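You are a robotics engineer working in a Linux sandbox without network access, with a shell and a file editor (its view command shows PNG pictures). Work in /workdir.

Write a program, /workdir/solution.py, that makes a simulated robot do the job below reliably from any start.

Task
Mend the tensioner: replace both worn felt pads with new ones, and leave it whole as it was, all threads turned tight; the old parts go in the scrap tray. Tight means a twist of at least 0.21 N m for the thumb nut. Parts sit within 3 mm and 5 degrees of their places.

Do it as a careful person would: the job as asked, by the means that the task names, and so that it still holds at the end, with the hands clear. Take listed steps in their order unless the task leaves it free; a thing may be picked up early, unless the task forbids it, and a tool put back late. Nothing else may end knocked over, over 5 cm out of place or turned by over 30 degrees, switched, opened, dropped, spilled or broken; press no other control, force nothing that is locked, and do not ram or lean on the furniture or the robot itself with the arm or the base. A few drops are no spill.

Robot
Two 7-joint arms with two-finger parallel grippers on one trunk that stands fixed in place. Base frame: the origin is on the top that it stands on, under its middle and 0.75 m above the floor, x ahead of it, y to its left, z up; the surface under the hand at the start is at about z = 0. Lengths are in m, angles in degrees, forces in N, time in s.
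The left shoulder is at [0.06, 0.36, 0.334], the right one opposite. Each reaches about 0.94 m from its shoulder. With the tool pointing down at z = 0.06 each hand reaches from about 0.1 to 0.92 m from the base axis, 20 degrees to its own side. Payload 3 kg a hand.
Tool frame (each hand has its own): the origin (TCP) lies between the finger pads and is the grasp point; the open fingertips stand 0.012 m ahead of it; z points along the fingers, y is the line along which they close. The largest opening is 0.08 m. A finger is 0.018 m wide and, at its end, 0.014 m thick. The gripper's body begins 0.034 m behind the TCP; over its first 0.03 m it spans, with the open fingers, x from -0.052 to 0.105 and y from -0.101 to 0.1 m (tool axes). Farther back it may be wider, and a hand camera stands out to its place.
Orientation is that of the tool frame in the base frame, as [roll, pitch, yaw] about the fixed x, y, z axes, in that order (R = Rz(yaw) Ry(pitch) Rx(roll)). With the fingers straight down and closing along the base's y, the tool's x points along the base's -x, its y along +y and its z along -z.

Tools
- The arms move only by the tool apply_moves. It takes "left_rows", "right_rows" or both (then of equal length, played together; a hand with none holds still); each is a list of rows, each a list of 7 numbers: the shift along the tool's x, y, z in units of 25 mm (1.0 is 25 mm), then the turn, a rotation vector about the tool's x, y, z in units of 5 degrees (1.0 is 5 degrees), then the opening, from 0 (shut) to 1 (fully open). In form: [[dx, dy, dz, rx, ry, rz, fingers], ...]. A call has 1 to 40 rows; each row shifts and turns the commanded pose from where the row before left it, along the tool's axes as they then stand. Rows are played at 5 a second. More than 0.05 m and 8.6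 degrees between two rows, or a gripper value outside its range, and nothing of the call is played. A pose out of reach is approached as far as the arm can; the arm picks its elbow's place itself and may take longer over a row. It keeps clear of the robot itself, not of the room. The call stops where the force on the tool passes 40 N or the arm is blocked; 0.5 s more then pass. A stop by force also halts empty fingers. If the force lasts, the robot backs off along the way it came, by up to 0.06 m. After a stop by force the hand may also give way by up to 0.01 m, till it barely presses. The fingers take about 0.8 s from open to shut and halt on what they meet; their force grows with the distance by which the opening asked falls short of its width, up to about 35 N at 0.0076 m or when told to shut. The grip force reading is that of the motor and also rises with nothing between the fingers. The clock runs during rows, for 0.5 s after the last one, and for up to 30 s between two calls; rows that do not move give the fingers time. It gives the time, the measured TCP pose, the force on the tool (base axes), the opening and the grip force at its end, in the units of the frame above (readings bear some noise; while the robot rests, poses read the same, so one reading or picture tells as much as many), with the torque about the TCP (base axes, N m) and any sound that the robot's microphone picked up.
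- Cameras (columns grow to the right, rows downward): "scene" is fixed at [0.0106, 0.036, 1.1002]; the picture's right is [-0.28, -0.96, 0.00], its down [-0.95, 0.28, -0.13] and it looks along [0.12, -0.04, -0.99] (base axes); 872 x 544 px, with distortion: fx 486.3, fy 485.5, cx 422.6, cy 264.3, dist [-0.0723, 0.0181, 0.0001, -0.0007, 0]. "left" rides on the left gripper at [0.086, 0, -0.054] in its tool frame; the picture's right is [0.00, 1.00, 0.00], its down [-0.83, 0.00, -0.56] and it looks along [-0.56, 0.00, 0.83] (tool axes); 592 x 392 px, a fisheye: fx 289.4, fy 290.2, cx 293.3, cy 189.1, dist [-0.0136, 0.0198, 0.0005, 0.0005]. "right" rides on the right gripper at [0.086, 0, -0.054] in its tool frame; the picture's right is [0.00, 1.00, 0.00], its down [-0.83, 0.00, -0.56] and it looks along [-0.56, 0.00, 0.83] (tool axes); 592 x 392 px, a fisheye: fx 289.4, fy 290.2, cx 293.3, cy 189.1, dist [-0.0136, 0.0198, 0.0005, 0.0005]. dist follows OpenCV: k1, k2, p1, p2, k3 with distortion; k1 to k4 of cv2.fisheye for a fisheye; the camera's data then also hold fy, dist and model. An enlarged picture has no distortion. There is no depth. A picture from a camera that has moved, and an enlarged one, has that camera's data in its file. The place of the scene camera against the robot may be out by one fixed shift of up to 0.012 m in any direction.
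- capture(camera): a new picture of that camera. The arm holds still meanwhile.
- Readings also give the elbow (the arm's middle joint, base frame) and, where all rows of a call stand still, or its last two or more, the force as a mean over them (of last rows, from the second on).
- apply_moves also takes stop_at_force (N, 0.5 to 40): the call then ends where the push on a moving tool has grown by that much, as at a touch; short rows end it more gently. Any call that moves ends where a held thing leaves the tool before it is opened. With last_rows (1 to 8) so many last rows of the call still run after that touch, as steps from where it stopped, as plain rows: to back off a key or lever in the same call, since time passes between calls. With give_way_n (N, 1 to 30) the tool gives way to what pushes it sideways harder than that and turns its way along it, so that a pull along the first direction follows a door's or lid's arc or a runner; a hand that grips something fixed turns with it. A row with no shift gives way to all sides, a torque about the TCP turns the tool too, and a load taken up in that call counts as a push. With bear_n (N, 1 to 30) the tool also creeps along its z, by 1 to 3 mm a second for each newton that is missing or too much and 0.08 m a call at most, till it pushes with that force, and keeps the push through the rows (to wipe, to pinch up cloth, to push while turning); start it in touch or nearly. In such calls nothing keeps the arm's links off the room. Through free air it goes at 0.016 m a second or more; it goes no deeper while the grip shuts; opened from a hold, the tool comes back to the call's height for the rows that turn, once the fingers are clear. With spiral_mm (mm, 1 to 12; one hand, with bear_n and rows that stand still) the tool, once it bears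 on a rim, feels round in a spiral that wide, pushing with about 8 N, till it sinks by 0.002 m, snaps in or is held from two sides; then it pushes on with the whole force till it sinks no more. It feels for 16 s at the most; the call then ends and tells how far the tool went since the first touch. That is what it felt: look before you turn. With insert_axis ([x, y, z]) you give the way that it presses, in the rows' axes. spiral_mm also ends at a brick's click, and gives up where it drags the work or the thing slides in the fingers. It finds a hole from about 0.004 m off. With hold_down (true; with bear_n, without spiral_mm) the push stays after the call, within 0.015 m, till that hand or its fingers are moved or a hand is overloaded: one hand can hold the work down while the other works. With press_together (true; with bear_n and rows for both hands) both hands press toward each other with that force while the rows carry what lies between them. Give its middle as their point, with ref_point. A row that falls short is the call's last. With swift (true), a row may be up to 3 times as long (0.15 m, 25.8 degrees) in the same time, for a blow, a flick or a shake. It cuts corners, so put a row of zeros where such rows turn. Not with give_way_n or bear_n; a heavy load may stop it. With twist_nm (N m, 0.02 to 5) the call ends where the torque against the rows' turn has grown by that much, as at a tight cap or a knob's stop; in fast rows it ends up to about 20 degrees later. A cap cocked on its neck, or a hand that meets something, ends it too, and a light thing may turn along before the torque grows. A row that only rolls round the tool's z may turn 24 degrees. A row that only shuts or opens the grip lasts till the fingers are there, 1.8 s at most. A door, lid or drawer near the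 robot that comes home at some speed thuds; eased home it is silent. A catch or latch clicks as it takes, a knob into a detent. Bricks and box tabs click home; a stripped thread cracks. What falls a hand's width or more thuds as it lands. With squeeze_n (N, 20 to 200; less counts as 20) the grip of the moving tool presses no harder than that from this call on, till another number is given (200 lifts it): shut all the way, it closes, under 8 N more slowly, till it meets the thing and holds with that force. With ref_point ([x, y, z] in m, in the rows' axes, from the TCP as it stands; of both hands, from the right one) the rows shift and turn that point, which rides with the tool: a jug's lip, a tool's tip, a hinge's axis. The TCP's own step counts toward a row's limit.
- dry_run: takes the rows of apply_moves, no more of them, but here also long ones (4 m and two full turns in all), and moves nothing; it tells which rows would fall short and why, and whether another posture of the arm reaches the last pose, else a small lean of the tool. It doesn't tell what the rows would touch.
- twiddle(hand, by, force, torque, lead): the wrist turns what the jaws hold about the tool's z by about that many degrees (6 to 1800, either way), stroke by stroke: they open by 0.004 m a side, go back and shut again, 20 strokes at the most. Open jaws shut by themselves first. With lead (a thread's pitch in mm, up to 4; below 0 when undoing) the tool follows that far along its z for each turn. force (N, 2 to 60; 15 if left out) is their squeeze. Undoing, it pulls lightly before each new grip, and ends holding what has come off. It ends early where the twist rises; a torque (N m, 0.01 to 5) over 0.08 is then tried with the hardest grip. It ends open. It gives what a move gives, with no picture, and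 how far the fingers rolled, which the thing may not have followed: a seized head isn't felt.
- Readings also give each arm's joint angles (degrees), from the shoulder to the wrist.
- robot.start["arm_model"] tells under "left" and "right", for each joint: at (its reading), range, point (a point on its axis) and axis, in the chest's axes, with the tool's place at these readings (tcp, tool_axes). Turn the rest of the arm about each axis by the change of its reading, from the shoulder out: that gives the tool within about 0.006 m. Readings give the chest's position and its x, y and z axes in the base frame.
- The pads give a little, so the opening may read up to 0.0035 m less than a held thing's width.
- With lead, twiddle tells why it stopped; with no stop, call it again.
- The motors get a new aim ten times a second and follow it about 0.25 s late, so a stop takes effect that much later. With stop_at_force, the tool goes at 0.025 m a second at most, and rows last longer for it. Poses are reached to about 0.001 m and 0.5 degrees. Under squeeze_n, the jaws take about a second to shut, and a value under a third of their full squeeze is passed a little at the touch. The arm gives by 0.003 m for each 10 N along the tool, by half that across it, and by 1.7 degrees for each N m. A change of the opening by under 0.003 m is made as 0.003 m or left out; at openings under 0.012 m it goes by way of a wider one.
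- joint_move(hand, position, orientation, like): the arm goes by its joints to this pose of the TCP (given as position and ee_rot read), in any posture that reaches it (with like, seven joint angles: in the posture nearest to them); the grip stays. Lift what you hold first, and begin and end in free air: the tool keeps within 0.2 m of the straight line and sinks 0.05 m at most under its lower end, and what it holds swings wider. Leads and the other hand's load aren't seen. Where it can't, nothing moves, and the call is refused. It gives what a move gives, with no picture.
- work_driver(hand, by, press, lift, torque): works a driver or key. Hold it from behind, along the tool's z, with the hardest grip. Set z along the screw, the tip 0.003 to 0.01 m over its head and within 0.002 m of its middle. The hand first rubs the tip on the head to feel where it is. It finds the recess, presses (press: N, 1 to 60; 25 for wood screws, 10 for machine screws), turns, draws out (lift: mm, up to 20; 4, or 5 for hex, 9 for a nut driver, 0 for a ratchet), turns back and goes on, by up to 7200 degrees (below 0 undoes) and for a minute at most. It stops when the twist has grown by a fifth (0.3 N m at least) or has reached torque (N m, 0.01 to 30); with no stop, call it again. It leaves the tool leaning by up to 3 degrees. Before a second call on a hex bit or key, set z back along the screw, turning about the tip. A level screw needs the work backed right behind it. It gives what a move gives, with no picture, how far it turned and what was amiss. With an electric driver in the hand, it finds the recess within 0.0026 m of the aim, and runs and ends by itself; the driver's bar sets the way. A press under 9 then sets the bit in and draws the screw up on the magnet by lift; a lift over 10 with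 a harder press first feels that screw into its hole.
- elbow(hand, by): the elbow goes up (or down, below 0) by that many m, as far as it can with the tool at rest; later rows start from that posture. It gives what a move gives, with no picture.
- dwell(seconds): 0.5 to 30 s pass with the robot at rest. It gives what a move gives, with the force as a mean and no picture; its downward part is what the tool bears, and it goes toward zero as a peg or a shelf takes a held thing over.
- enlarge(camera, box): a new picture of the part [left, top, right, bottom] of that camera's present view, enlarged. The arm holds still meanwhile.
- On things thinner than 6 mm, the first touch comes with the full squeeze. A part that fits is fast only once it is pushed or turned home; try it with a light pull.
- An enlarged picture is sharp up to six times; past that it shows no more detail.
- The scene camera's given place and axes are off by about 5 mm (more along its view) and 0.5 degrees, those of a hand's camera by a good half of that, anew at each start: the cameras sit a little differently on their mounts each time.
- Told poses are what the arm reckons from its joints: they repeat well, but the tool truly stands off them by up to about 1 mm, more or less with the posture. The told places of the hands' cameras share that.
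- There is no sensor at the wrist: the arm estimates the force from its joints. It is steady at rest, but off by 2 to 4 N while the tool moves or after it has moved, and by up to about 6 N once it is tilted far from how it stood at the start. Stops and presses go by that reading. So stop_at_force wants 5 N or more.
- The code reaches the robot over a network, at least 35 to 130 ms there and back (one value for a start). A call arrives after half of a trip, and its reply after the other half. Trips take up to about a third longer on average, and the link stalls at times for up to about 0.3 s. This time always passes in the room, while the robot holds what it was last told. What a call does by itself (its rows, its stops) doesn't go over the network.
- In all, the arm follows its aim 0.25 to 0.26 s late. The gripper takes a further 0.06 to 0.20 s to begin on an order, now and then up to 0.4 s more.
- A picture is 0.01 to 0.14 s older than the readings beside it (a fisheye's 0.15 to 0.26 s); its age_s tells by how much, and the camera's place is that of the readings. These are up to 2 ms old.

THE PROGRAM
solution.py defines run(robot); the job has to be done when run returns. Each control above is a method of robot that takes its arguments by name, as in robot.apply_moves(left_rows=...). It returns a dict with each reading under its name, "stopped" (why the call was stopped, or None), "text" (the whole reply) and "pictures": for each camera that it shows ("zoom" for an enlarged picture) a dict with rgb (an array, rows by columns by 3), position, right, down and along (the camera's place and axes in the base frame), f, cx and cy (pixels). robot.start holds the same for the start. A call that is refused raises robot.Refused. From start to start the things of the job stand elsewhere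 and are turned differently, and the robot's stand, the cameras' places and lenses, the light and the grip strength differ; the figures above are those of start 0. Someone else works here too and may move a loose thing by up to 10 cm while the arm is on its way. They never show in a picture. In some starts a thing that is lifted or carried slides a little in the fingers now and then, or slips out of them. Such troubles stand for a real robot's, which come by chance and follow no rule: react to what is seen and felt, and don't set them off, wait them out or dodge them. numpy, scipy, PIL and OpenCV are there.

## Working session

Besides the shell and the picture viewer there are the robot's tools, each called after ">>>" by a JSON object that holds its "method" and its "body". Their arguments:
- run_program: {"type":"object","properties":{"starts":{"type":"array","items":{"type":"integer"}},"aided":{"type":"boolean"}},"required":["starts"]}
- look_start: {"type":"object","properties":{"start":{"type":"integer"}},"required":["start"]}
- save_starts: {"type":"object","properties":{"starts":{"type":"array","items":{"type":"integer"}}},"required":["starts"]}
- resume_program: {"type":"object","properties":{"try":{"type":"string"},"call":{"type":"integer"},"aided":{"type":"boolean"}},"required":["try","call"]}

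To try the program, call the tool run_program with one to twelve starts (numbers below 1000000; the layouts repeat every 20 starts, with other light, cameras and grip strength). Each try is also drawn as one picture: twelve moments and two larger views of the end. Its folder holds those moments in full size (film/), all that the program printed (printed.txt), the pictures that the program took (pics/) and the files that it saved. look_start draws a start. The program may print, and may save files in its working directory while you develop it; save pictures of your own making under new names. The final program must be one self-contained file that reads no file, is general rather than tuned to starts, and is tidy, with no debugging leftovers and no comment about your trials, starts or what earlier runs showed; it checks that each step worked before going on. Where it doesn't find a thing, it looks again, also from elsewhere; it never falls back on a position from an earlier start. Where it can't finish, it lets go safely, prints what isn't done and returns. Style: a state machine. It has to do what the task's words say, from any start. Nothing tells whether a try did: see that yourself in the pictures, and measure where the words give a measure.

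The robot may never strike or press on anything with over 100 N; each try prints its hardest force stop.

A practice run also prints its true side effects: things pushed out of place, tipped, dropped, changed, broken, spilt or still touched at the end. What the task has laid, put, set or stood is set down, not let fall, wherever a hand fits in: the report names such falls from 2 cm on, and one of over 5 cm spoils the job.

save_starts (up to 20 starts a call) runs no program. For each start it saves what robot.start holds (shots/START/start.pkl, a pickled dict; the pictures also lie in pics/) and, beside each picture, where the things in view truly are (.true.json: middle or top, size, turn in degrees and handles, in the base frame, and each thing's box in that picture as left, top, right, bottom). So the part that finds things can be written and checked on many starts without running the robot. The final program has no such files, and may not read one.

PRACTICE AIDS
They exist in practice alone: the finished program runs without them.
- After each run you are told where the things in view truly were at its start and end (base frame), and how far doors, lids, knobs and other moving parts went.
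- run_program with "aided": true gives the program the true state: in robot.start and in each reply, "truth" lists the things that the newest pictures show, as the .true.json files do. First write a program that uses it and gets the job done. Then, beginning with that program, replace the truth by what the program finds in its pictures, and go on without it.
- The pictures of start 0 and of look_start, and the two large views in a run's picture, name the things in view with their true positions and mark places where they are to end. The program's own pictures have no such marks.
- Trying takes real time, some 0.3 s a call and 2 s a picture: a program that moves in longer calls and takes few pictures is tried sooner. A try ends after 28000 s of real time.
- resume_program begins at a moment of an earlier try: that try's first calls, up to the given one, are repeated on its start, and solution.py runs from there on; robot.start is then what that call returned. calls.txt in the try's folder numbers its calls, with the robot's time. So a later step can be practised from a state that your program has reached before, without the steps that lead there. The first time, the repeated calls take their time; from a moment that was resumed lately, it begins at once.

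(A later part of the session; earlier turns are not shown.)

```bash
cd /workdir/dev/src; cat 25_find.py 27_locate.py 30_arm.py
```

```text
def ground_grid(z, cell):
    """The points of a level grid over the bench, x along the first axis."""
    xs, ys = np.arange(BENCH[0], BENCH[1], cell), np.arange(BENCH[2], BENCH[3], cell)
    return lattice(xs, ys, [z]).reshape(len(xs), len(ys), 3)


def plan_view(view, grid):
    """The picture laid onto a grid: red and blue over green, and where the picture tells them."""
    pixels = view.project(grid)
    colours = view.colours(pixels) + 4
    ray = view.camera.p - grid
    told = view.shows(pixels) & (ray[..., 2] > 0.3 * np.linalg.norm(ray, axis=-1))
    return colours[..., 0] / colours[..., 1], colours[..., 2] / colours[..., 1], told


def has_colour(colour, red, blue):
    if colour == 'yellow':
        return (red > 1.12) & (blue < 0.68)
    if colour == 'red':
        return (red > 2.1) & (blue > 0.72)
    if colour == 'grey':
        return (red > 1.2) & (red < 2.1) & (blue > 0.72) & (blue < 1.2)
    return (np.abs(np.log(red)) < 0.16) & (np.abs(np.log(blue)) < 0.11)


def mat_colour(view):
    """The commonest tint of the bench in front of the robot."""
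    grid = ground_grid(0.0, 0.005)
    red, blue, told = plan_view(view, grid)
    told &= (np.abs(grid[..., 0] - 0.25) < 0.17) & (np.abs(grid[..., 1]) < 0.3)
    return np.array([np.median(red[told]), 1.0, np.median(blue[told])])


def stencil(kind, yaw, cell):
    """A filter that answers 1 to a patch of this part's shape with nothing like it round it."""
    half = int((np.hypot(kind.length, kind.width) / 2 + 0.014) / cell)
    x, y = np.meshgrid(*[np.arange(-half, half + 1) * cell] * 2, indexing='ij')
    cos, sin, _ = direction(yaw)
    if kind is NUT:
        outside = np.hypot(x, y) - kind.width / 2
    else:
        along, across = np.abs(x * cos + y * sin), np.abs(y * cos - x * sin)
        outside = np.maximum(along - kind.length / 2, across - kind.width / 2)
    inner, ring = outside < 0, (outside > 0.005) & (outside < 0.012)
    return (inner / inner.sum() - ring / ring.sum()).astype(np.float32)


def patches(view, kind, top):
    """Rough poses of the patches in a picture that have a part's colour and size, best first."""
    cell = 0.004 if kind is TRAY else 0.002
    grid = ground_grid(top - kind.height / 3, cell)
    red, blue, told = plan_view(view, grid)
    alike = (has_colour(kind.colour, red, blue) & told).astype(np.float32)
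    best, best_yaw = np.zeros(alike.shape, np.float32), np.zeros(alike.shape, np.float32)
    for yaw in [-90] if kind is NUT else np.arange(-180, 0, 7.5):
        answer = cv2.filter2D(alike, -1, stencil(kind, yaw, cell), borderType=cv2.BORDER_CONSTANT)
        best_yaw[answer > best] = yaw
        best = np.maximum(best, answer)
    found = []
    while len(found) < 8 and best.max() > 0.45:
        at = np.unravel_index(best.argmax(), best.shape)
        found.append(Frame.level(*grid[at][:2], top, float(best_yaw[at])))
        local = np.abs(found[-1].inverse().apply(grid))
        best[(local[..., 0] < 0.85 * kind.length) & (local[..., 1] < 0.85 * kind.width)] = 0
    return found


def top_colours(view, kind, pose):
    """The colours along a part's top, between its holes."""
    points = lattice(np.linspace(-0.22, 0.22, 21) * kind.length, np.linspace(-0.3, 0.3, 7) * kind.width, [0])
    return np.median(view.colours(view.project(pose.apply(points))).reshape(21, 7, 3), axis=1) + 4


def is_grooved(colours):
    """Whether the dark groove that the wire has worn runs across the middle."""
    green = colours[:, 1]
    return green[6:15].min() < 0.8 * min(np.median(green[:6]), np.median(green[15:]))


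def looks_like(view, kind, pose):
    colours = top_colours(view, kind, pose)
    red, _, blue = np.median(colours / colours[:, 1:2], axis=0)
    if kind.colour == 'grey' and is_grooved(colours) != kind.grooved:
        return False
    return bool(has_colour(kind.colour, red, blue))


def snap_level(view, kind, guess, span, uprights=()):
    """The level pose near a guess in which a part's outline lies best on the picture's edges."""
    spin = 0 if kind is NUT else 1
    pose = vote(view, kind, guess, (span, span, 0, 0, 0, 6 * spin), uprights)
    pose = vote(view, kind, pose, (0.002, 0.002, 0, 0, 0, 2 * spin), uprights)
    return fit(view, kind, pose, (0.003, 0.003, 0, 0, 0, 3 * spin), uprights)


def is_there(view, kind, pose, uprights=(), least=0.7):
    return support(view, kind, pose, uprights) > least and (kind is TRAY or looks_like(view, kind, pose))


def find(view, kind, top, least, uprights=lambda pose: ()):
    """The poses of the parts of a kind that lie level in a picture, their tops at that height."""
    poses = (snap_level(view, kind, guess, 0.012, uprights(guess)) for guess in patches(view, kind, top))
    return [pose for pose in poses if is_there(view, kind, pose, uprights(pose), least)]


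def studs(site):
    return [site.apply([x, 0, 0]) for x in (STUD_OFFSET, -STUD_OFFSET)]


def bare_studs(site):
    return [(x, y, 0.0058, STUD_TOP) for x, y, _ in studs(site)]


def studs_with_nuts(site):
    return [(x, y, 0.0165, NUT_TOP) for x, y, _ in studs(site)]


# ---------------------------------------------------------------------------------------------
# Seeing a part that has fallen, however it lies
# ---------------------------------------------------------------------------------------------

def wire_frame(kind):
    """Points and tangents along all of a part's edges, and the normals of the two faces at each."""
    edges = []
    if kind is NUT:
        circles = [(0, -0.0004, 0.015, 1, 20), (0, 0.0004 + NUT.boss - NUT.height, 0.015, -1, 20), (0, 0, 0.0042, 1, 8),
                   (0, -NUT.height, 0.008, -1, 12), (0, -NUT.height, 0.0046, -1, 8)]
    else:
        circles = [(x, z, HOLE_RADIUS, face, 6)
                   for x in (-STUD_OFFSET, STUD_OFFSET) for z, face in ((0, 1), (-kind.height, -1))]
        half, axes = np.array([kind.length, kind.width, kind.height]) / 2, np.eye(3)
        for (axis, count), one, other in product(((0, 9), (1, 4), (2, 1)), (-1, 1), (-1, 1)):
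            one, other = one * axes[axis - 1], other * axes[axis - 2]
            edges += [((along * axes[axis] + one + other - UP) * half, axes[axis], one, other)
                      for along in np.linspace(-1, 1, 2 * count + 1)[1::2]]
    for x, z, radius, face, count in circles:
        edges += [(point, tangent, face * UP, np.cross(tangent, UP) if radius > 0.01 else face * UP)
                  for point, tangent in zip(*arc(x, z, radius, 0, 360, count))]
    return np.float32(edges).transpose(1, 0, 2)


def flesh(kind):
    """Points spread through a part's body."""
    if kind is NUT:
        return np.vstack([arc(0, z, 0.011, 0, 360, 6)[0] for z in (-0.002, -0.009)])
    half = np.array([kind.length / 2 - 0.004, kind.width / 2 - 0.004, 0.0])
    return lattice(np.linspace(-1, 1, 6), (-1, 1), [0]) * half + kind.middle


def edge_maps(view):
    """For each of eight directions, how clear an edge runs that way through each pixel."""
    red, green, blue = np.log(view.rgb + 12).transpose(2, 0, 1)
    shades = np.stack([green, 1.5 * (red - green), blue - green], -1)
    du, dv = (cv2.Sobel(shades, -1, *order) / 8 for order in ((1, 0), (0, 1)))
    doubled = ((du + 1j * dv) ** 2).sum(-1)
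    size, across = np.sqrt(np.abs(doubled)), np.angle(doubled) / 2
    v, u = np.indices(size.shape, np.float32)
    beside = [cv2.remap(size, u + side * np.cos(across), v + side * np.sin(across), cv2.INTER_LINEAR)
              for side in (-1, 1)]
    worth = (size >= np.maximum(*beside)) * size ** 2 / (size ** 2 + 0.03 ** 2)
    return np.stack([worth * np.sin(across - k * np.pi / 8) ** 8 for k in range(8)], -1).astype(np.float32)


class Search:
    """Finds the pose of a part near a spot from several pictures, by breeding ever better guesses."""
    CELL, RADIUS, TOP = 0.003, 0.15, 0.12

    def __init__(self, views, kind, spot, room):
        self.views, self.kind, self.random = views, kind, np.random.default_rng(0)
        self.edges = [edge_maps(view) for view in views]
        xs, ys = (np.arange(middle - self.RADIUS, middle + self.RADIUS, self.CELL) for middle in spot[:2])
        self.cells = lattice(xs, ys, np.arange(self.CELL / 2, self.TOP, self.CELL)).reshape(len(xs), len(ys), -1, 3)
        votes = np.zeros(self.cells.shape[:3])
        for view in views:
            red, blue, told = plan_view(view, self.cells)
            votes += told * (1.0 * has_colour(kind.colour, red, blue) - 1.5 * has_colour('mat', red, blue))
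        votes[room.is_solid(self.cells)] = 0
        self.filled = np.pad(np.clip(votes / max(2, len(views) - 1), 0, 1), 1)

    def colour_score(self, places, turns):
        points = flesh(self.kind) @ turns.transpose(0, 2, 1) + places[:, None]
        index = np.rint((points - self.cells[0, 0, 0]) / self.CELL).astype(int) + 1
        return self.filled[tuple(np.clip(index, 0, np.array(self.filled.shape) - 1).transpose(2, 0, 1))].mean(1)

    def edge_score(self, places, turns, maps):
        """How well the edges that show of each guess lie on those of the better pictures."""
        points, tangents, one, other = wire_frame(self.kind)[:, None] @ np.float32(turns).transpose(0, 2, 1)
        points, scores = points + np.float32(places)[:, None], []
        for view, edges in zip(self.views, maps):
            sight = np.float32(view.camera.p) - points
            sight /= np.linalg.norm(sight, axis=-1, keepdims=True)
            seen = np.maximum((sight * one).sum(-1), (sight * other).sum(-1)) > 0.15
            pixels = view.project(points)
            along = view.project(points + 0.001 * tangents) - pixels
            way = np.rint(np.arctan2(along[..., 1], along[..., 0]) * 8 / np.pi).astype(int) % 8
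            inside = view.shows(pixels)
            u, v = (np.rint(pixels).astype(int) * inside[..., None]).transpose(2, 0, 1)
            scores.append((edges[v, u, way] * inside * seen).sum(1) / (seen.sum(1) + 1))
        return np.sort(scores, axis=0)[-3:].mean(0)

    def first_guesses(self, count):
        """Poses round the cells that have the part's colour: level, upside down, or anyhow."""
        weights = self.filled[1:-1, 1:-1, 1:-1].ravel() ** 4 + 1e-12
        middles = self.cells.reshape(-1, 3)[self.random.choice(len(weights), count, p=weights / weights.sum())]
        angles = self.random.uniform(-180, 180, (count, 3))
        angles[:, :2] *= [1, 0.3] * self.random.choice([0, 0.2, 1], (count, 1))
        angles[:, 0] += self.random.choice([0, 180], count)
        turns = turn('xyz', angles)
        return middles + self.random.normal(0, self.CELL / 2, (count, 3)) - turns @ self.kind.middle, turns

    def run(self):
        """The best pose, and how sure it is."""
        places, turns = self.first_guesses(300_000)
        best = np.argsort(-self.colour_score(places, turns) + self.random.uniform(0, 0.2, len(places)))[:15_000]
        places, turns, middle = places[best], turns[best], self.kind.middle
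        for blur, parents in ((4, 600), (3, 300), (2.5, 150), (2, 80), (1.5, 40), (1.2, 20), (1, 10), (1, 5)):
            maps = [np.minimum(1, cv2.GaussianBlur(edges, (0, 0), blur) * 2.5 * blur) for edges in self.edges]
            scores = self.edge_score(places, turns, maps) * (0.5 + 0.5 * self.colour_score(places, turns))
            order = np.argsort(-scores)[:parents]
            pose, sureness = Frame(places[order[0]], turns[order[0]]), float(scores[order[0]])
            order = np.resize(order, 3000)
            noise = self.random.normal(0, 1, (len(order), 6)) * self.random.uniform(0, 0.0007 * blur, (len(order), 1))
            noise[:parents] = 0
            middles = places[order] + turns[order] @ middle + noise[:, :3]
            swing = 2 * noise[:, 3:] / [self.kind.width, self.kind.length, self.kind.length]
            turns = turns[order] @ Rotation.from_rotvec(swing).as_matrix()
            places = middles - turns @ middle
        return pose, sureness


def at_rest(kind, pose):
    """The part in a pose that was found, made level and laid on the mat if it nearly is."""
    part = Part(kind, pose)
    if kind is not NUT and part.tilt > 90:      # bars are alike on both faces
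        part = Part(kind, pose @ Frame(2 * kind.middle, turn('x', 180)))
    slope = wrap(0, part.tilt, 180)
    if abs(part.tilt - slope) > (9 if kind is NUT else 3.5):
        return part
    part = Part.lying(kind, part.middle, -90 if kind is NUT else part.bearing, slope)
    return Part(kind, part.pose.at_height(kind.height)) if abs(part.pose.p[2] - kind.height) < 0.003 else part


# ---------------------------------------------------------------------------------------------
# Moving
# ---------------------------------------------------------------------------------------------

SHOULDER = np.array([0.06, -0.36, 0.334])
WIDE_OPEN = 0.08


class Trouble(Exception):
    """A step did not go as it should."""


@dataclass(frozen=True, eq=False)
class Stance:
    """How the hand stands: pointing down with the tool's x along heading, leant by pitch and roll.

    The heading is not wrapped, so that it also tells how far the wrist is wound.
    """
    p: np.ndarray
    heading: float
    pitch: float = 0.0
    roll: float = 0.0
    opening: float = WIDE_OPEN

    @staticmethod
    def of(frame, opening, near):
        roll, pitch, yaw = Rotation.from_matrix(frame.R).as_euler('xyz', degrees=True)
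        return Stance(frame.p, wrap(yaw, near), -pitch, wrap(roll - 180), opening)

    @property
    def angles(self):
        return np.array([self.heading, self.pitch, self.roll])

    @property
    def frame(self):
        return Frame(self.p, turn('xyz', [180 + self.roll, -self.pitch, self.heading]))

    def at_height(self, z):
        return replace(self, p=np.array([self.p[0], self.p[1], z]))

    def raised(self, rise):
        return replace(self, p=self.p + rise * UP)

    def toward(self, goal, share):
        angles = self.angles + share * (goal.angles - self.angles)
        return Stance(self.p + share * (goal.p - self.p), *angles, goal.opening)


def steps(start, path, shift, swing):
    """The stances on the way from start through those of a path, no farther apart than given."""
    for goal in path:
        count = max(np.linalg.norm(goal.p - start.p) / shift, np.abs(goal.angles - start.angles).sum() / swing)
        count = max(1, int(np.ceil(count - 1e-6)))
        yield from (start.toward(goal, (k + 1) / count) for k in range(count))
        start = goal


def natural_heading(point):
    """The middle of the wrist's range for work at a point."""
    return np.degrees(np.arctan2(point[1] - SHOULDER[1], point[0] - SHOULDER[0])) - 135


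def may_reach(stance, winding=140):
    """A quick test that spares the robot's own one where it is sure to fail."""
    wrist = stance.frame.apply([0, 0, -0.207])
    wound = stance.heading - natural_heading(wrist)
    if wrist[2] < 0.17 and abs(wound + 45) > 50:    # a low wrist clears the bench only pointing inward
        return False
    return 0.265 < apart(wrist, SHOULDER) < 0.82 and abs(wound) < winding


class Arm:
    """One arm. It keeps track of the commanded stance, from which all rows count."""

    def __init__(self, robot, side):
        self.robot, self.side, self.reading = robot, side, robot.start
        self.stance = Stance.of(self.frame, self.read('opening'), -180)

    def read(self, name):
        return self.reading[f'{self.side}_{name}']

    @property
    def frame(self):
        return Frame(np.array(self.read('position')), turn('xyz', self.read('ee_rot')))

    @property
    def height(self):
        return self.read('position')[2]

    def rows(self, stances):
        rows = []
        for before, after in zip([self.stance, *stances], stances):
            change = before.frame.inverse() @ after.frame
            spin = Rotation.from_matrix(change.R).as_rotvec(degrees=True)
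            rows.append(np.round([*change.p / 0.025, *spin / 5, min(1.0, after.opening / WIDE_OPEN)], 6).tolist())
        return {f'{self.side}_rows': rows}

    def reaches(self, path):
        rows = self.rows(list(steps(self.stance, path, 0.08, 30))[:40])
        return f'{self.side} hand would fall short' not in self.robot.dry_run(**rows)

    def play(self, path, shift=0.04, swing=8.0, **options):
        """Go through the stances of a path. Returns why the arm stopped early, or None."""
        ahead, alarms = list(steps(self.stance, path, shift, swing)), 0
        while ahead:
            stances, ahead, opening = ahead[:40], ahead[40:], self.read('opening')
            self.reading = self.robot.apply_moves(**self.rows(stances), **options)
            stop = self.reading['stopped']
            error = stances[-1].frame.inverse() @ self.frame
            if not stop and 'bear_n' not in options:
                if np.linalg.norm(error.p) < 0.008 and error.angle < 4:
                    self.stance = stances[-1]
                    continue
                stop = 'the arm fell short'
            misses = [stance.frame.inverse() @ self.frame for stance in stances]
            row = int(np.argmin([np.linalg.norm(miss.p) + miss.angle / 300 for miss in misses]))
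            self.stance = Stance.of(self.frame, stances[row].opening, stances[row].heading)
            still_holds = self.read('finger_force') > 2 and abs(self.read('opening') - opening) < 0.002
            if not (stop and 'left the tool' in stop and still_holds and alarms < 3):
                return stop
            ahead, alarms = list(steps(self.stance, stances[row:] + ahead, shift, swing)), alarms + 1
        return None

    def move(self, *path, **options):
        stop = self.play(path, **options)
        if stop:
            raise Trouble(stop)

    def settle(self, goal):
        """Go to a stance and take out what the reading shows it to be off."""
        self.move(goal)
        for _ in range(4):
            error = goal.frame.inverse() @ self.frame
            if np.linalg.norm(error.p) < 0.0009 and error.angle < 0.8:
                break
            self.stance = goal.toward(Stance.of(self.frame, goal.opening, goal.heading), 0.65)
            self.move(goal)

    def feel(self, z, force=6.0, shift=0.003, slack=0.006):
        """Go straight up or down to a height. Returns False if the tool met something first.

        The force reading jumps now and then, so a touch more than slack short of that height
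        counts only if it comes again.
        """
        start, touched = self.stance, np.inf
        while stop := self.play([start.at_height(z)], shift, stop_at_force=force):
            if 'as was asked' not in stop:
                raise Trouble(stop)
            self.stance = start.at_height(self.height)
            if abs(self.height - z) < slack or abs(self.height - touched) < 0.002:
                return False
            touched = self.height
        return True

    def feel_round(self, force, radius_mm):
        """Press down and circle until what the hand holds sinks."""
        self.play([self.stance] * 3, bear_n=force, spiral_mm=radius_mm)

    def fingers(self, opening):
        self.play([replace(self.stance, opening=opening)])

    def rest(self):
        self.play([self.stance])
```

```bash
cd /workdir/dev/src; cat 40_bench.py 45_plan.py
```

```text
# ---------------------------------------------------------------------------------------------
# Room on the bench
# ---------------------------------------------------------------------------------------------

TALL = 0.28
PALM_CLEARANCE, FINGER_CLEARANCE = 0.006, 0.001
NO_LOAD = np.zeros((0, 3))
PALM = np.vstack([lattice(np.linspace(-0.027, 0.027, 5), np.linspace(-0.102, 0.102, 19), [-0.035]),
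                  lattice([-0.034, 0.034], np.linspace(-0.104, 0.104, 9), [-0.06, -0.1]),
                  lattice(np.linspace(0.07, 0.105, 4), np.linspace(-0.03, 0.03, 5), [-0.041]),
                  lattice([0.05, 0.12], [-0.03, 0, 0.03], [-0.075]),
                  lattice([-0.065, 0, 0.065], [-0.065, 0, 0.065], [-0.12, -0.17, -0.22, -0.29])])


def finger_points(opening):
    """Points on the skin of the fingers, in the tool frame."""
    tip = lattice([-0.009, 0, 0.009], opening / 2 + np.array([0, 0.007, 0.014]), [0.012])
    link = lattice([-0.01, 0.01], [opening / 2], [0]) + np.array([[[0, 0.02, -0.008]], [[0, 0.032, -0.02]]])
    finger = np.vstack([tip, *link])
    return np.vstack([finger, finger * [1, -1, 1]])


def footprint(kind, grown=0.0):
    """Points over the bottom of a rectangle round a part, in the part's frame."""
    xs, ys = (np.linspace(-half, half, int(half / 0.005) + 2)
              for half in (kind.length / 2 + grown, kind.width / 2 + grown))
    return lattice(xs, ys, [-kind.height])


def skin(kind):
    """Points over a part's surface, in its own frame."""
    if kind is NUT:
        rings = (0, 0.015), (NUT.boss - NUT.height, 0.015), (-NUT.height, 0.008)
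        return np.vstack([arc(0, z, radius, 0, 360, 16)[0] for z, radius in rings])
    return np.vstack([footprint(kind), footprint(kind) + kind.height * UP])


@dataclass(frozen=True, eq=False)
class Box:
    """Something that stands on the bench, given by the middle of its top and its extent."""
    pose: Frame
    length: float
    width: float

    def covers(self, points, margin=0.0):
        local = np.abs(self.pose.inverse().apply(points))
        return (local[..., 0] < self.length / 2 + margin) & (local[..., 1] < self.width / 2 + margin)


LEFT_FOOT = Box(Frame.level(0.02, 0.36, TALL), 0.22, 0.13)


def box_of(part):
    frame = Frame.level(*part.middle[:2], 0, part.bearing)
    points = (frame.inverse() @ part.pose).apply(skin(part.kind))
    return Box(frame.at_height(points[:, 2].max()), *2 * np.abs(points[:, :2]).max(0))


def boxes_at(pose, sizes):
    return [Box((pose @ Frame.level(x, y, 0)).at_height(top), length, width) for x, y, top, length, width in sizes]


def tensioner_boxes(site, stack=MENDED_STACK, with_nuts=(True, True)):
    """Base, its tabs, spool, pedestal, the parts of the stack, and the studs or their nuts."""
    sizes = [(0, 0.0485, BASE_TOP, 0.140, 0.177), (0, 0, 0.008, 0.186, 0.030),
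             (0, 0.085, 0.088, 0.076, 0.076), (0, 0, PEDESTAL_TOP, 0.090, 0.030)]
    for kind in stack:
        sizes.append((0, 0, sizes[-1][2] + kind.height, kind.length, kind.width))
    for x, with_nut in zip((STUD_OFFSET, -STUD_OFFSET), with_nuts):
        sizes.append((x, 0, 0.09, NUT.width, NUT.width) if with_nut else (x, 0, STUD_TOP, 0.008, 0.008))
    return boxes_at(site, sizes)


def tray_boxes(tray):
    """Floor and walls."""
    x, y = (TRAY.length - TRAY_WALL) / 2, (TRAY.width - TRAY_WALL) / 2
    return boxes_at(tray, [(0, 0, TRAY_FLOOR, TRAY.length, TRAY.width),
                           *[(side * x, 0, TRAY.height, TRAY_WALL, TRAY.width) for side in (-1, 1)],
                           *[(0, side * y, TRAY.height, TRAY.length, TRAY_WALL) for side in (-1, 1)]])


class Bench:
    """How tall things on the bench can be at most: space through which the mat was seen is free."""
    CELL = 0.005

    def __init__(self):
        self.grid = ground_grid(0.0, self.CELL)
        self.heights = np.full(self.grid.shape[:2], TALL, np.float32)

    def add(self, view):
        for z in (0.0, 0.03, 0.06, 0.09, 0.13, 0.18):
            red, blue, told = plan_view(view, self.grid + z * UP)
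            free = cv2.erode(np.uint8(told & has_colour('mat', red, blue)), np.ones((3, 3)))
            self.heights[(free > 0) & (self.heights > z)] = z

    def clear(self, box):
        """Forget a low thing that has been taken away."""
        self.heights[box.covers(self.grid, 0.02) & (self.heights < 0.07)] = 0

    def cells(self, points):
        index = np.rint((points[..., :2] - self.grid[0, 0, :2]) / self.CELL).astype(int)
        return tuple(np.moveaxis(np.clip(index, 0, np.array(self.heights.shape) - 1), -1, 0))


class Room:
    """The free space over a bench on which these boxes stand; ignored ones are about to be moved."""

    def __init__(self, bench, boxes, ignored=()):
        self.bench, self.boxes = bench, boxes
        heights = bench.heights.copy()
        for box in [*boxes, *ignored]:
            heights[box.covers(bench.grid, 0.018)] = 0
        by_robot = LEFT_FOOT.covers(bench.grid, 0.07) | (bench.grid[..., 0] < -0.02)
        heights[by_robot] = 0       # the arm keeps clear of the robot by itself
        heights[LEFT_FOOT.covers(bench.grid)] = TALL
        heights = cv2.morphologyEx(heights, cv2.MORPH_OPEN, np.ones((3, 3)))
        self.heights = cv2.dilate(heights, np.ones((3, 3)))

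    def has(self, points, margin=0.004):
        if (points[:, 2] < self.heights[self.bench.cells(points)]).any():
            return False
        for box in self.boxes:
            low = points[points[:, 2] < box.pose.p[2]]
            if len(low) and box.covers(low, margin).any():
                return False
        return True

    def takes(self, stance, load=NO_LOAD, opening=None):
        """Whether the hand fits in here, together with the points of its load."""
        tool, fingers = stance.frame, finger_points(stance.opening if opening is None else opening)
        return (self.has(tool.apply(PALM) - PALM_CLEARANCE * UP)
                and self.has(tool.apply(fingers) - FINGER_CLEARANCE * UP, 0.002)
                and self.has(tool.apply(load) + 0.004 * UP))

    def is_solid(self, points):
        """Which points lie within a box or something tall."""
        solid = self.heights[self.bench.cells(points)] > 0.1
        for box in self.boxes:
            solid |= box.covers(points) & (points[..., 2] < box.pose.p[2] - 0.001)
        return solid

    def lies_open(self, kind, pose):
        """Whether there is room round a part, as there is not round a picture of one."""
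        rim = footprint(kind, 0.018)
        rim = rim[~Box(Frame.level(0, 0, 0), kind.length, kind.width).covers(rim, 0.012)]
        return np.mean(self.heights[self.bench.cells(pose.apply(rim))] < 0.07) > 0.7

    def openness(self, height):
        """For each cell, the distance to the nearest thing that is taller than this."""
        free = self.heights < height
        for box in self.boxes:
            free &= ~box.covers(self.bench.grid) | (box.pose.p[2] < height)
        return cv2.distanceTransform(np.uint8(free), cv2.DIST_L2, 5) * self.bench.CELL


# ---------------------------------------------------------------------------------------------
# Choosing grasps, places and ways
# ---------------------------------------------------------------------------------------------

TRAVEL = 0.12       # TCP height for carrying parts about
HIGH = 0.31         # TCP height from which the hand clears all on the bench
NEAR = 0.035        # the last of a descent goes by feel
LEAST_PITCH, MOST_PITCH = -25, 60


def plain_hold(kind):
    """The frame of a part in the tool frame when it is held squarely by its middle."""
    return Frame(kind.grip_height * UP, turn('x', 180))


def pinch(kind):
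    """Felt is only pinched, since it binds on the studs when squeezed hard."""
    return kind.width - 0.0018


@dataclass(frozen=True)
class Grasp:
    """A way to take hold of a part: off its middle, askew to it, with the hand leant."""
    along: float = 0.0
    skew: float = 0.0
    pitch: float = 0.0
    flip: float = 0.0
    depth: float = 0.0      # lower than on a part that lies flat
    play: float = 0.016     # between the open fingers and the part

    def offset(self, part, heading):
        """From the part's middle to the point between the fingers."""
        slope = np.radians(part.slope(part.bearing + self.flip))
        return self.along * (np.cos(slope) * direction(heading) + np.sin(slope) * UP)

    def stance(self, part):
        kind, bearing = part.kind, part.bearing + self.flip
        skew, pitch = np.radians([abs(self.skew), abs(self.pitch)])
        dip = 0.012 * (np.cos(pitch) - 1) + 0.009 * np.sin(pitch)
        rise = kind.grip_height - kind.middle[2] + dip - self.depth
        point = part.middle + self.offset(part, bearing) + rise * UP
        opening = kind.width / np.cos(skew) + 0.018 * np.tan(skew) + self.play
        return Stance(point, wrap(bearing + self.skew, natural_heading(point)), self.pitch, 0.0, opening)

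    def hold(self, part):
        """The part's frame in the tool frame once the fingers have shut and squared it."""
        stance, bearing = self.stance(part), part.bearing + self.flip
        shift = self.offset(part, bearing) - self.offset(part, stance.heading) * np.cos(np.radians(self.skew / 1.5))
        return stance.frame.inverse() @ Part.lying(part.kind, part.middle + shift, stance.heading,
                                                   part.slope(bearing)).pose

    def bites(self, kind):
        """Whether the fingers can close on both long sides of a part."""
        skew = np.radians(abs(self.skew))
        spread = (kind.width / 2 + 0.009 * np.sin(skew)) * np.tan(skew) + 0.009 * np.cos(skew)
        return kind is NUT or abs(self.along) + spread < kind.length / 2 + 0.001

    def awkwardness(self, part):
        left = righted(part.kind, part.slope(part.bearing + self.flip) - self.pitch)
        depth = abs(self.depth - (0 if part.is_level else 0.005))
        return (abs(self.along) / 0.012 + abs(self.skew) / 12 + abs(self.pitch) / 8 + self.flip / 400
                + depth / 0.002 + (0.016 - self.play) / 0.004 + abs(left) / 2)


def righted(kind, lean):
    """The slope at which to set down a part that slopes by lean in an upright hand.

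    The hand cannot lean far enough to right a nut that is upside down, but it can stand it on its rim.
    """
    for aim, slack in ((0, 25), (90, 12), (-90, 12), (180, 25)) if kind is NUT else ((0, 90),):
        slope = wrap(lean + np.clip(wrap(aim - lean), LEAST_PITCH, MOST_PITCH))
        if abs(wrap(slope - aim)) <= slack:
            return slope
    return lean


def grasps(part):
    """All ways to take a part that lies loose, the plainest first."""
    if part.kind is NUT:
        alongs, skews, flips = [0], [0], range(0, 360, 15)
        if not part.is_level:
            skews, flips = (0, 12, -12), (0, 180)
    else:
        alongs, skews = (0, 0.012, -0.012, 0.024, -0.024, 0.035, -0.035), (0, 15, -15, 30, -30, 45, -45)
        flips = (0, 180) if part.tilt < 55 else ()
    depths, plays = ([0], [0.016]) if part.lies_on_mat else ((0.005, 0.002, 0, -0.002, -0.004), (0.016, 0.008))
    options = product(alongs, skews, (0, 10, -10, 19, -19, LEAST_PITCH, 30, 40), flips, depths, plays)
    biting = [grasp for grasp in starmap(Grasp, options) if grasp.bites(part.kind)]
    return sorted(biting, key=lambda grasp: grasp.awkwardness(part))


def shoves(part, room):
    """Strokes of the shut fingers, as (start, end), that push a part toward the open; the best first."""
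    box, body, openness = box_of(part), part.pose.apply(skin(part.kind)) + 0.003 * UP, room.openness(0.005)
    pushes = []
    for way in range(0, 360, 30) if body[:, 2].min() < 0.02 else ():
        ahead = direction(part.bearing + way)
        if all(room.has(body + distance * ahead, -0.002) for distance in (0.02, 0.035, 0.05)):
            behind = 1 / np.max(np.abs(direction(way)[:2]) / [box.length / 2, box.width / 2])
            gain = openness[room.bench.cells(body + 0.05 * ahead)].min()
            pushes.append((gain - 0.015 * (way % 90 > 0), ahead, behind))
    for _, ahead, behind in sorted(pushes, key=lambda push: -push[0]):
        for z, pitch, heading in product((0.017, 0.028), (0, -15, 15, 30), range(0, 360, 20)):
            back = np.array([*part.middle[:2], z]) - behind * ahead
            start = Stance(back - 0.024 * ahead, wrap(heading, natural_heading(back)), pitch, 0.0, 0.0)
            if z - 0.008 < box.pose.p[2] and not box.covers(start.frame.apply(finger_points(0)), 0.002).any():
                yield start, replace(start, p=back + 0.038 * ahead)


def parking_places(kind, yaws, site, room, others):
    """Poses on the bare mat from which a part is easily taken again.

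    The best lie near the tensioner, but in the open and away from the other loose parts.
    """
    spots = lattice(np.arange(0.12, 0.6, 0.015), np.arange(-0.45, 0.4, 0.015), [kind.height])
    spots = spots[[0.34 < apart(spot, SHOULDER) < 0.68 for spot in spots]]
    cost = np.linalg.norm(spots - site.p, axis=1) - 2.5 * np.minimum(0.17, room.openness(0.1)[room.bench.cells(spots)])
    for part in others:
        wish = 0.16 if part.kind is NEW_PAD else 0.08
        cost += 2 * np.maximum(0, wish - np.linalg.norm(spots - part.pose.p, axis=1))
    for elbow_room, spot, yaw in product((0.03, 0.01), spots[np.argsort(cost)], yaws):
        pose = Frame.level(*spot, yaw)
        again = Grasp().stance(Part(kind, pose))
        if room.has(pose.apply(footprint(kind, elbow_room)) + 0.001 * UP) and may_reach(again) and all(
                room.takes(replace(again, p=again.p + 0.4 * elbow_room * direction(way))) for way in (0, 90, 180, 270)):
            yield pose


def tray_places(tray, floors):
    """Poses in the tray for a pad, each with the height of what it will rest on; the plainest first.

    The tray may stand too near the shoulder for an upright hand, so the pad may also be tipped.
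    """
    def awkwardness(option):
        floor, _, across, along, roll, pitch, _ = option
        return floor, abs(roll) + 1.6 * abs(pitch) - 400 * abs(across) + 200 * abs(along)

    options = product(floors, (0, 90), (0.023, -0.023, 0.012, -0.012, 0), (0, 0.012, -0.012),
                      (0, 8, -8, 14, -14, 20, -20), (0, 10, -10, 20, -20, 30), (0, 180))
    for floor, yaw, across, along, roll, pitch, flip in sorted(options, key=awkwardness):
        pose = tray.facing(-90) @ Frame.level(0, 0, 0, yaw) @ Frame.level(along, across, 0, flip)
        yield pose @ Frame(np.zeros(3), turn('xy', [roll, -pitch])), floor


def ways(here, goal, hub):
    """Ways to a stance, each with whether it needs to be checked against the room.

    They go straight, by way of the tensioner, or up and over everything.
    """
    hub = replace(hub, opening=goal.opening)
    turned = replace(hub, heading=goal.heading)
    yield [goal], True
    yield [turned, goal], True
    yield [replace(hub, heading=here.heading), turned, goal], True
    up, over = here.at_height(max(HIGH, here.p[2])), goal.at_height(max(HIGH, goal.p[2]))
    yield [up, over, goal], False
    yield [up, hub.at_height(HIGH), over, goal], False


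def hover_over(goal):
    """Where the hand waits above a stance: straight up at first, then back along its lean."""
    near, axis = goal.raised(NEAR), goal.frame.R[:, 2]
    return replace(near, p=near.p + axis * max(0.0, TRAVEL - near.p[2]) / axis[2])
```

```bash
cd /workdir/dev/src; sed -n 1,340p 50_job.py
```

```text
# ---------------------------------------------------------------------------------------------
# The job
# ---------------------------------------------------------------------------------------------

LOOKOUTS = [Stance(np.array(point), heading, pitch) for point, heading, pitch in (
    ([0.36, -0.20, 0.36], -90, 12), ([0.27, 0.10, 0.31], -90, 12), ([0.24, 0.24, 0.31], -90, 20),
    ([0.22, 0.12, 0.31], 0, 12), ([0.24, 0.10, 0.31], -200, 20), ([0.40, -0.25, 0.31], -200, 12),
    ([0.36, -0.15, 0.31], -20, 12))]
LEFT_ARM_AWAY = dict(position=[0.367, 0.419, 0.832], orientation=[-173.0, 8.9, -179.1],
                     like=[60, -8, -60, 35, 0, 140, 0])

TO_UNDO, OFF, TO_TIGHTEN, TIGHT = 'to undo', 'off', 'to tighten', 'tight'
HALF_TURNS = 13                 # from where a nut's thread takes until it is home
LEAD = 0.000625                 # of half a turn
UNDO_FROM, TIGHTEN_FROM = -160, 20
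LEAST_TWIST, AMPLE_TWIST = 0.27, 0.45
SURE = 0.45
PATIENCE, MOST_STEPS = 20, 200


class Job:
    """The state machine. Each state is a method that returns the next state."""

    def __init__(self, robot):
        self.robot, self.arm, self.left_arm = robot, Arm(robot, 'right'), Arm(robot, 'left')
        self.bench, self.mount, self.mat = Bench(), np.zeros(6), None
        self.site = self.tray = None        # the frames of the guard in its place, and of the tray
        self.stack = list(WORN_STACK)
        self.nuts, self.half_turns = [TO_UNDO, TO_UNDO], [HALF_TURNS, HALF_TURNS]
        self.idle_twist = []
        self.loose, self.scrap = [], []     # parts on the bench; poses of pads in the tray's frame
        self.refuted, self.taken = [], []   # parts that were not there; places found occupied
        self.held = self.hold = None        # the kind in the hand, and its frame in the tool's
        self.astray = None                  # the part to be searched for if the step fails
        self.views, self.tour = [], iter(LOOKOUTS)
        self.resume = self.make_room

    def run(self):
        state, troubles = self.make_room, 0
        for _ in range(MOST_STEPS):
            try:
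                state = state()
            except (Trouble, self.robot.Refused) as trouble:
                print(f'Trouble in {state.__name__}: {trouble}')
                state, troubles = self.recover, troubles + 1
            if state is None:
                return
            if troubles > PATIENCE:
                break
        self.give_up()

    # ----- states: getting ready

    def make_room(self):
        left = self.left_arm
        left.move(left.stance.at_height(0.45), replace(left.stance, p=np.array([0.46, 0.40, 0.68])))
        self.resume = self.survey
        self.robot.joint_move(hand='left', **LEFT_ARM_AWAY)
        self.arm.move(self.arm.stance.at_height(0.42), replace(LOOKOUTS[0].at_height(0.42), heading=-135))
        return self.survey

    def survey(self):
        """Find the tensioner by its guard, seen alike from two places."""
        views = []
        for lookout in LOOKOUTS:
            self.arm.move(lookout)
            views.append(self.look())
            for guard in find(views[-1], GUARD, GUARD_TOP, 0.5, studs_with_nuts)[:1]:
                self.arm.move(Stance(guard.at_height(HIGH).p + [-0.02, 0.03, 0], -90, 12))
                views.append(self.look())
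                for again in find(views[-1], GUARD, GUARD_TOP, 0.6, studs_with_nuts):
                    if apart(guard.p, again.p) < 0.025:
                        self.site, self.views = again.facing(-90), views
                        return self.measure
        raise Trouble('the tensioner is not in sight')

    def measure(self):
        """Look at the guard from all round, for its exact place and the camera's."""
        views = []
        for swing, z in ((0, 0.22), (-80, 0.13), (0, 0.12), (80, 0.13)):
            self.arm.move(Stance(self.site.at_height(z).p, self.site.yaw + swing))
            views.append(self.look())
        mount, site = calibrate(views, self.site, studs_with_nuts)
        if min(support(view, GUARD, site, studs_with_nuts(site)) for view in views) < 0.75:
            raise Trouble('the guard could not be measured')
        self.mount, self.site = mount, site
        for view in [*self.views, views[0]][::-1]:
            view.camera = view.told.nudged(mount)
            self.note_tray(view)
            self.note(view, NEW_PAD)
        self.resume = self.decide
        return self.decide

    def decide(self):
        if self.held is WORN_PAD and self.holds_level():
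            return self.discard
        if self.held is not None:
            if self.held is not self.wanted or not self.holds_squarely():
                return self.set_aside
            return self.start_nut if self.held is NUT else self.fit_part
        if self.astray is not None:
            return self.search
        if not all(part.lies_on_mat for part in self.loose):
            return self.fetch
        if TO_UNDO in self.nuts:
            return self.undo_nut
        if TO_TIGHTEN in self.nuts:
            return self.tighten_nut
        if self.wanted is not None:
            return self.fetch
        return self.lift_off if self.stack != MENDED_STACK[:len(self.stack)] else self.inspect

    # ----- states: taking apart

    def undo_nut(self):
        stud = self.nuts.index(TO_UNDO)
        self.reach_nut(stud, UNDO_FROM)
        for _ in range(HALF_TURNS + 8):
            self.grip_nut(stud, UNDO_FROM)
            self.arm.move(replace(self.arm.stance, heading=UNDO_FROM + 180), swing=22.5)
            self.half_turns[stud] = max(-1, self.half_turns[stud] - 1)
            if self.half_turns[stud] < 0 and self.arm.feel(self.arm.height + 0.008, 8, 0.002, slack=0.01):
                self.nuts[stud], self.held, self.hold = OFF, NUT, plain_hold(NUT)
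                self.rise()
                return self.set_aside
        raise Trouble('a thumb nut does not come off')

    def lift_off(self):
        part = Part(self.stack[-1], self.seat(self.stack))
        self.go(Grasp().stance(part).at_height(TRAVEL))
        self.stack.pop()
        self.astray = part
        if not self.sits(self.look(), part, bare_studs(self.site)):
            raise Trouble(f'the {part.kind.name} is not seen on the stack')
        self.take(part, Grasp())
        return self.decide

    def set_aside(self):
        """Put the held part down on the mat, as nearly flat and upright as the hand can."""
        kind, room, here = self.held, self.room(whole=True), self.arm.stance
        leeway = 0.006 if self.measure_hold() else 0.02
        slope = righted(kind, Part(kind, here.frame @ self.hold).slope(here.heading) - here.pitch)
        yaws = [here.heading, *range(-270, 90, 45)] if kind is NUT else (-90, -180, 0)
        places = (Part.lying(kind, pose.p, pose.yaw, slope).pose
                  for pose in parking_places(kind, yaws, self.site, room, self.loose))
        way, goal = self.plan(room, (self.stance_on(pose, 0.0) for pose in places))
        self.arm.move(*way)
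        self.put_down(goal, leeway)
        if abs(slope) < 3:
            self.astray = Part(kind, Frame.level(*self.astray.pose.p[:2], kind.height, self.astray.pose.yaw))
            if self.sight(self.astray):
                self.loose.insert(0, self.astray)
                self.astray = None
        return self.decide

    def discard(self):
        if self.tray is None:
            self.look_about(self.note_tray)
        tray = self.tray
        floors = [TRAY_FLOOR + level * WORN_PAD.height for level in range(len(self.scrap) + 1)]
        way, goal = self.plan(self.room(), starmap(self.stance_on, tray_places(tray, floors)))
        self.arm.move(*way)
        if not self.note_tray(self.look()):
            self.look_about(self.note_tray)
            return self.discard
        if apart(self.tray.p, tray.p) > 0.004 or abs(wrap(self.tray.yaw - tray.yaw)) > 3:
            return self.discard
        self.put_down(goal, 0.012)
        view, pad = self.look(), self.astray.pose
        self.note_tray(view)
        for seen in patches(view, WORN_PAD, pad.p[2]):
            if self.astray and apart(seen.p, pad.p) < 0.015 and self.in_tray(seen):
                self.scrap.append(self.tray.inverse() @ seen)
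                self.astray = None
        return self.decide

    # ----- states: putting together

    def fetch(self):
        """Pick up a part that has fallen awkwardly, or else the one that is wanted next."""
        part = self.sought
        if part is None:
            self.look_about(lambda view: self.note(view, self.wanted, 0.25))
            return self.fetch
        room = self.room(but=part)
        options = ((grasp, grasp.stance(part)) for grasp in grasps(part))
        options = {stance: grasp for grasp, stance in options if stance.opening <= WIDE_OPEN}
        try:
            way, goal = self.plan(room, (goal for goal in options if room.takes(goal, opening=part.kind.width)))
        except Trouble:
            return self.shove
        self.arm.move(*way)
        grasp, planned = options[goal], part.pose
        for reach in (0.012, 0.016) if part.lies_on_mat else ():
            seen = self.sight(part)
            if not seen or apart(part.pose.p, planned.p) > reach or abs(wrap(part.pose.yaw - planned.yaw)) > 8:
                self.arm.move(way[-1])
                if not seen:
                    self.loose.remove(part)
                    self.astray = part
                return self.decide
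            self.arm.move(grasp.stance(part).raised(NEAR))
        self.loose.remove(part)
        self.take(part, grasp)
        return self.decide

    def fit_part(self):
        """Lower the held part over the studs."""
        kind = self.held
        seat = self.seat([*self.stack, kind])
        above = seat.at_height(STUD_TOP + kind.height + 0.012)
        self.go(self.stance_for(seat).at_height(TRAVEL))
        self.arm.move(self.stance_for(above))
        if not (self.measure_hold() and self.holds_squarely()):
            self.rise()
            return self.set_aside
        self.arm.settle(self.stance_for(above))
        home = self.stance_for(seat).p[2]
        for _ in range(3):
            if self.arm.feel(home - (0.0005 if kind.soft else 0.004), shift=0.002):
                break
            if self.arm.height < home + 0.002:
                break
            self.arm.feel_round(8, 3)
        if self.arm.height > home + 0.003:
            raise Trouble(f'the {kind.name} does not go down on the studs')
        self.let_go()
        self.arm.feel(STUD_TOP + 0.014, 10, 0.005)
        self.arm.move(Grasp().stance(Part(kind, seat)).at_height(TRAVEL))
        if not self.sits(self.look(), Part(kind, seat), bare_studs(self.site)):
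            raise Trouble(f'the {kind.name} does not sit in its place')
        self.stack.append(kind)
        self.astray = None
        return self.decide

    def start_nut(self):
        stud = self.nuts.index(OFF)
        seat = Frame.level(*studs(self.site)[stud][:2], NUT_TOP + HALF_TURNS * LEAD, TIGHTEN_FROM)
        self.go(self.stance_for(seat).at_height(TRAVEL))
        if not (self.measure_hold() and self.holds_squarely()):
            return self.set_aside
        goal = self.stance_for(seat)
        self.arm.settle(goal.raised(0.015))
        if self.arm.feel(goal.p[2] - 0.006, shift=0.002):
            raise Trouble('the thumb nut met no stud')
        if self.arm.height > goal.p[2] + 0.004:
            self.arm.feel_round(6, 3)
        if self.arm.height > goal.p[2] + 0.004:
            raise Trouble('the thumb nut does not go onto its stud')
        self.let_go()
        self.nuts[stud], self.half_turns[stud], self.astray = TO_TIGHTEN, 0, None
        return self.tighten_nut

    def tighten_nut(self):
        stud = self.nuts.index(TO_TIGHTEN)
        self.reach_nut(stud, TIGHTEN_FROM)
        twist = 0.0
        for _ in range(HALF_TURNS + 10):
            self.grip_nut(stud, TIGHTEN_FROM)
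            end = replace(self.arm.stance, heading=TIGHTEN_FROM - 180)
            if self.half_turns[stud] < HALF_TURNS - 2 and not self.arm.play([end], swing=22.5, twist_nm=0.3):
                self.idle_twist.append(self.arm.read('moment')[2])
            else:
                twist = self.turn_by_feel(end)
            if twist >= LEAST_TWIST:
                break
            self.half_turns[stud] += self.arm.stance.heading < end.heading + 90
        if twist < LEAST_TWIST or self.half_turns[stud] < HALF_TURNS - 4:
            self.nuts[stud], self.half_turns[stud] = TO_UNDO, min(self.half_turns[stud], HALF_TURNS)
            raise Trouble('a thumb nut does not come home tight on its thread')
        print(f'A thumb nut is tight, at {twist:.2f} N m.')
        self.nuts[stud] = TIGHT
        self.rise()
        return self.decide

    def inspect(self):
        self.go(Stance(self.site.at_height(TRAVEL).p, self.site.yaw))
        if not self.sits(self.look(), Part(GUARD, self.site), studs_with_nuts(self.site)):
            raise Trouble('the guard is not seen in its place')
        self.go(LOOKOUTS[0])
        print('The tensioner is mended.')

    # ----- states: when something has gone wrong

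    def recover(self):
        if self.resume != self.decide:
            self.arm.move(self.arm.stance.at_height(max(HIGH, self.arm.stance.p[2])))
            return self.resume
        self.arm.rest()
        if not self.grips(self.held):
            self.let_go()
        self.rise()
        return self.decide if self.held is None else self.set_aside

    def search(self):
        """Find out where a part has got to."""
        lost, self.astray = self.astray, None
        part = self.locate(lost)
        if part is None:
            self.refuted.append(lost)
            raise Trouble(f'the {lost.kind.name} is not near where it was')
        kind, seat = part.kind, self.seat([*self.stack, part.kind])
        stud = int(np.argmin([apart(part.pose.p, stud) for stud in studs(self.site)]))
        if kind is NUT and part.tilt < 1 and apart(part.pose.p, studs(self.site)[stud]) < 0.004:
            self.nuts[stud], self.half_turns[stud] = TO_TIGHTEN if self.stack == MENDED_STACK else TO_UNDO, 0
        elif kind is not NUT and part.is_level and np.linalg.norm(part.pose.p - seat.p) < 0.004:
            self.stack.append(kind)
        elif kind is WORN_PAD and self.tray and self.in_tray(part.pose):
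            self.scrap.append(self.tray.inverse() @ part.pose)
        else:
            self.loose.insert(0, part)
        return self.decide

    def shove(self):
        """Push a part that the fingers cannot get round toward the open."""
        noted = self.sought
        self.loose.remove(noted)
        part = self.locate(noted)
        if part is None:
            self.refuted.append(noted)
            return self.decide
        self.astray, room = part, self.room(but=part)
        if apart(part.middle, noted.middle) > 0.01:
            return self.search
        for start, end in shoves(part, room):
            way = self.route(room, hover_over(start), (start.raised(NEAR), start, start.toward(end, 0.5), end))
            if way:
                self.arm.move(*way, start.raised(NEAR))
                if self.arm.feel(start.p[2], 8):
                    self.arm.play([end], 0.005, stop_at_force=12)
                    self.bench.clear(box_of(part))
                self.rise()
                return self.search
        raise Trouble(f'the hand cannot get at the {part.kind.name}')

    def give_up(self):
        try:
            if self.held is not None:
                self.rise()
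                self.set_aside()
```

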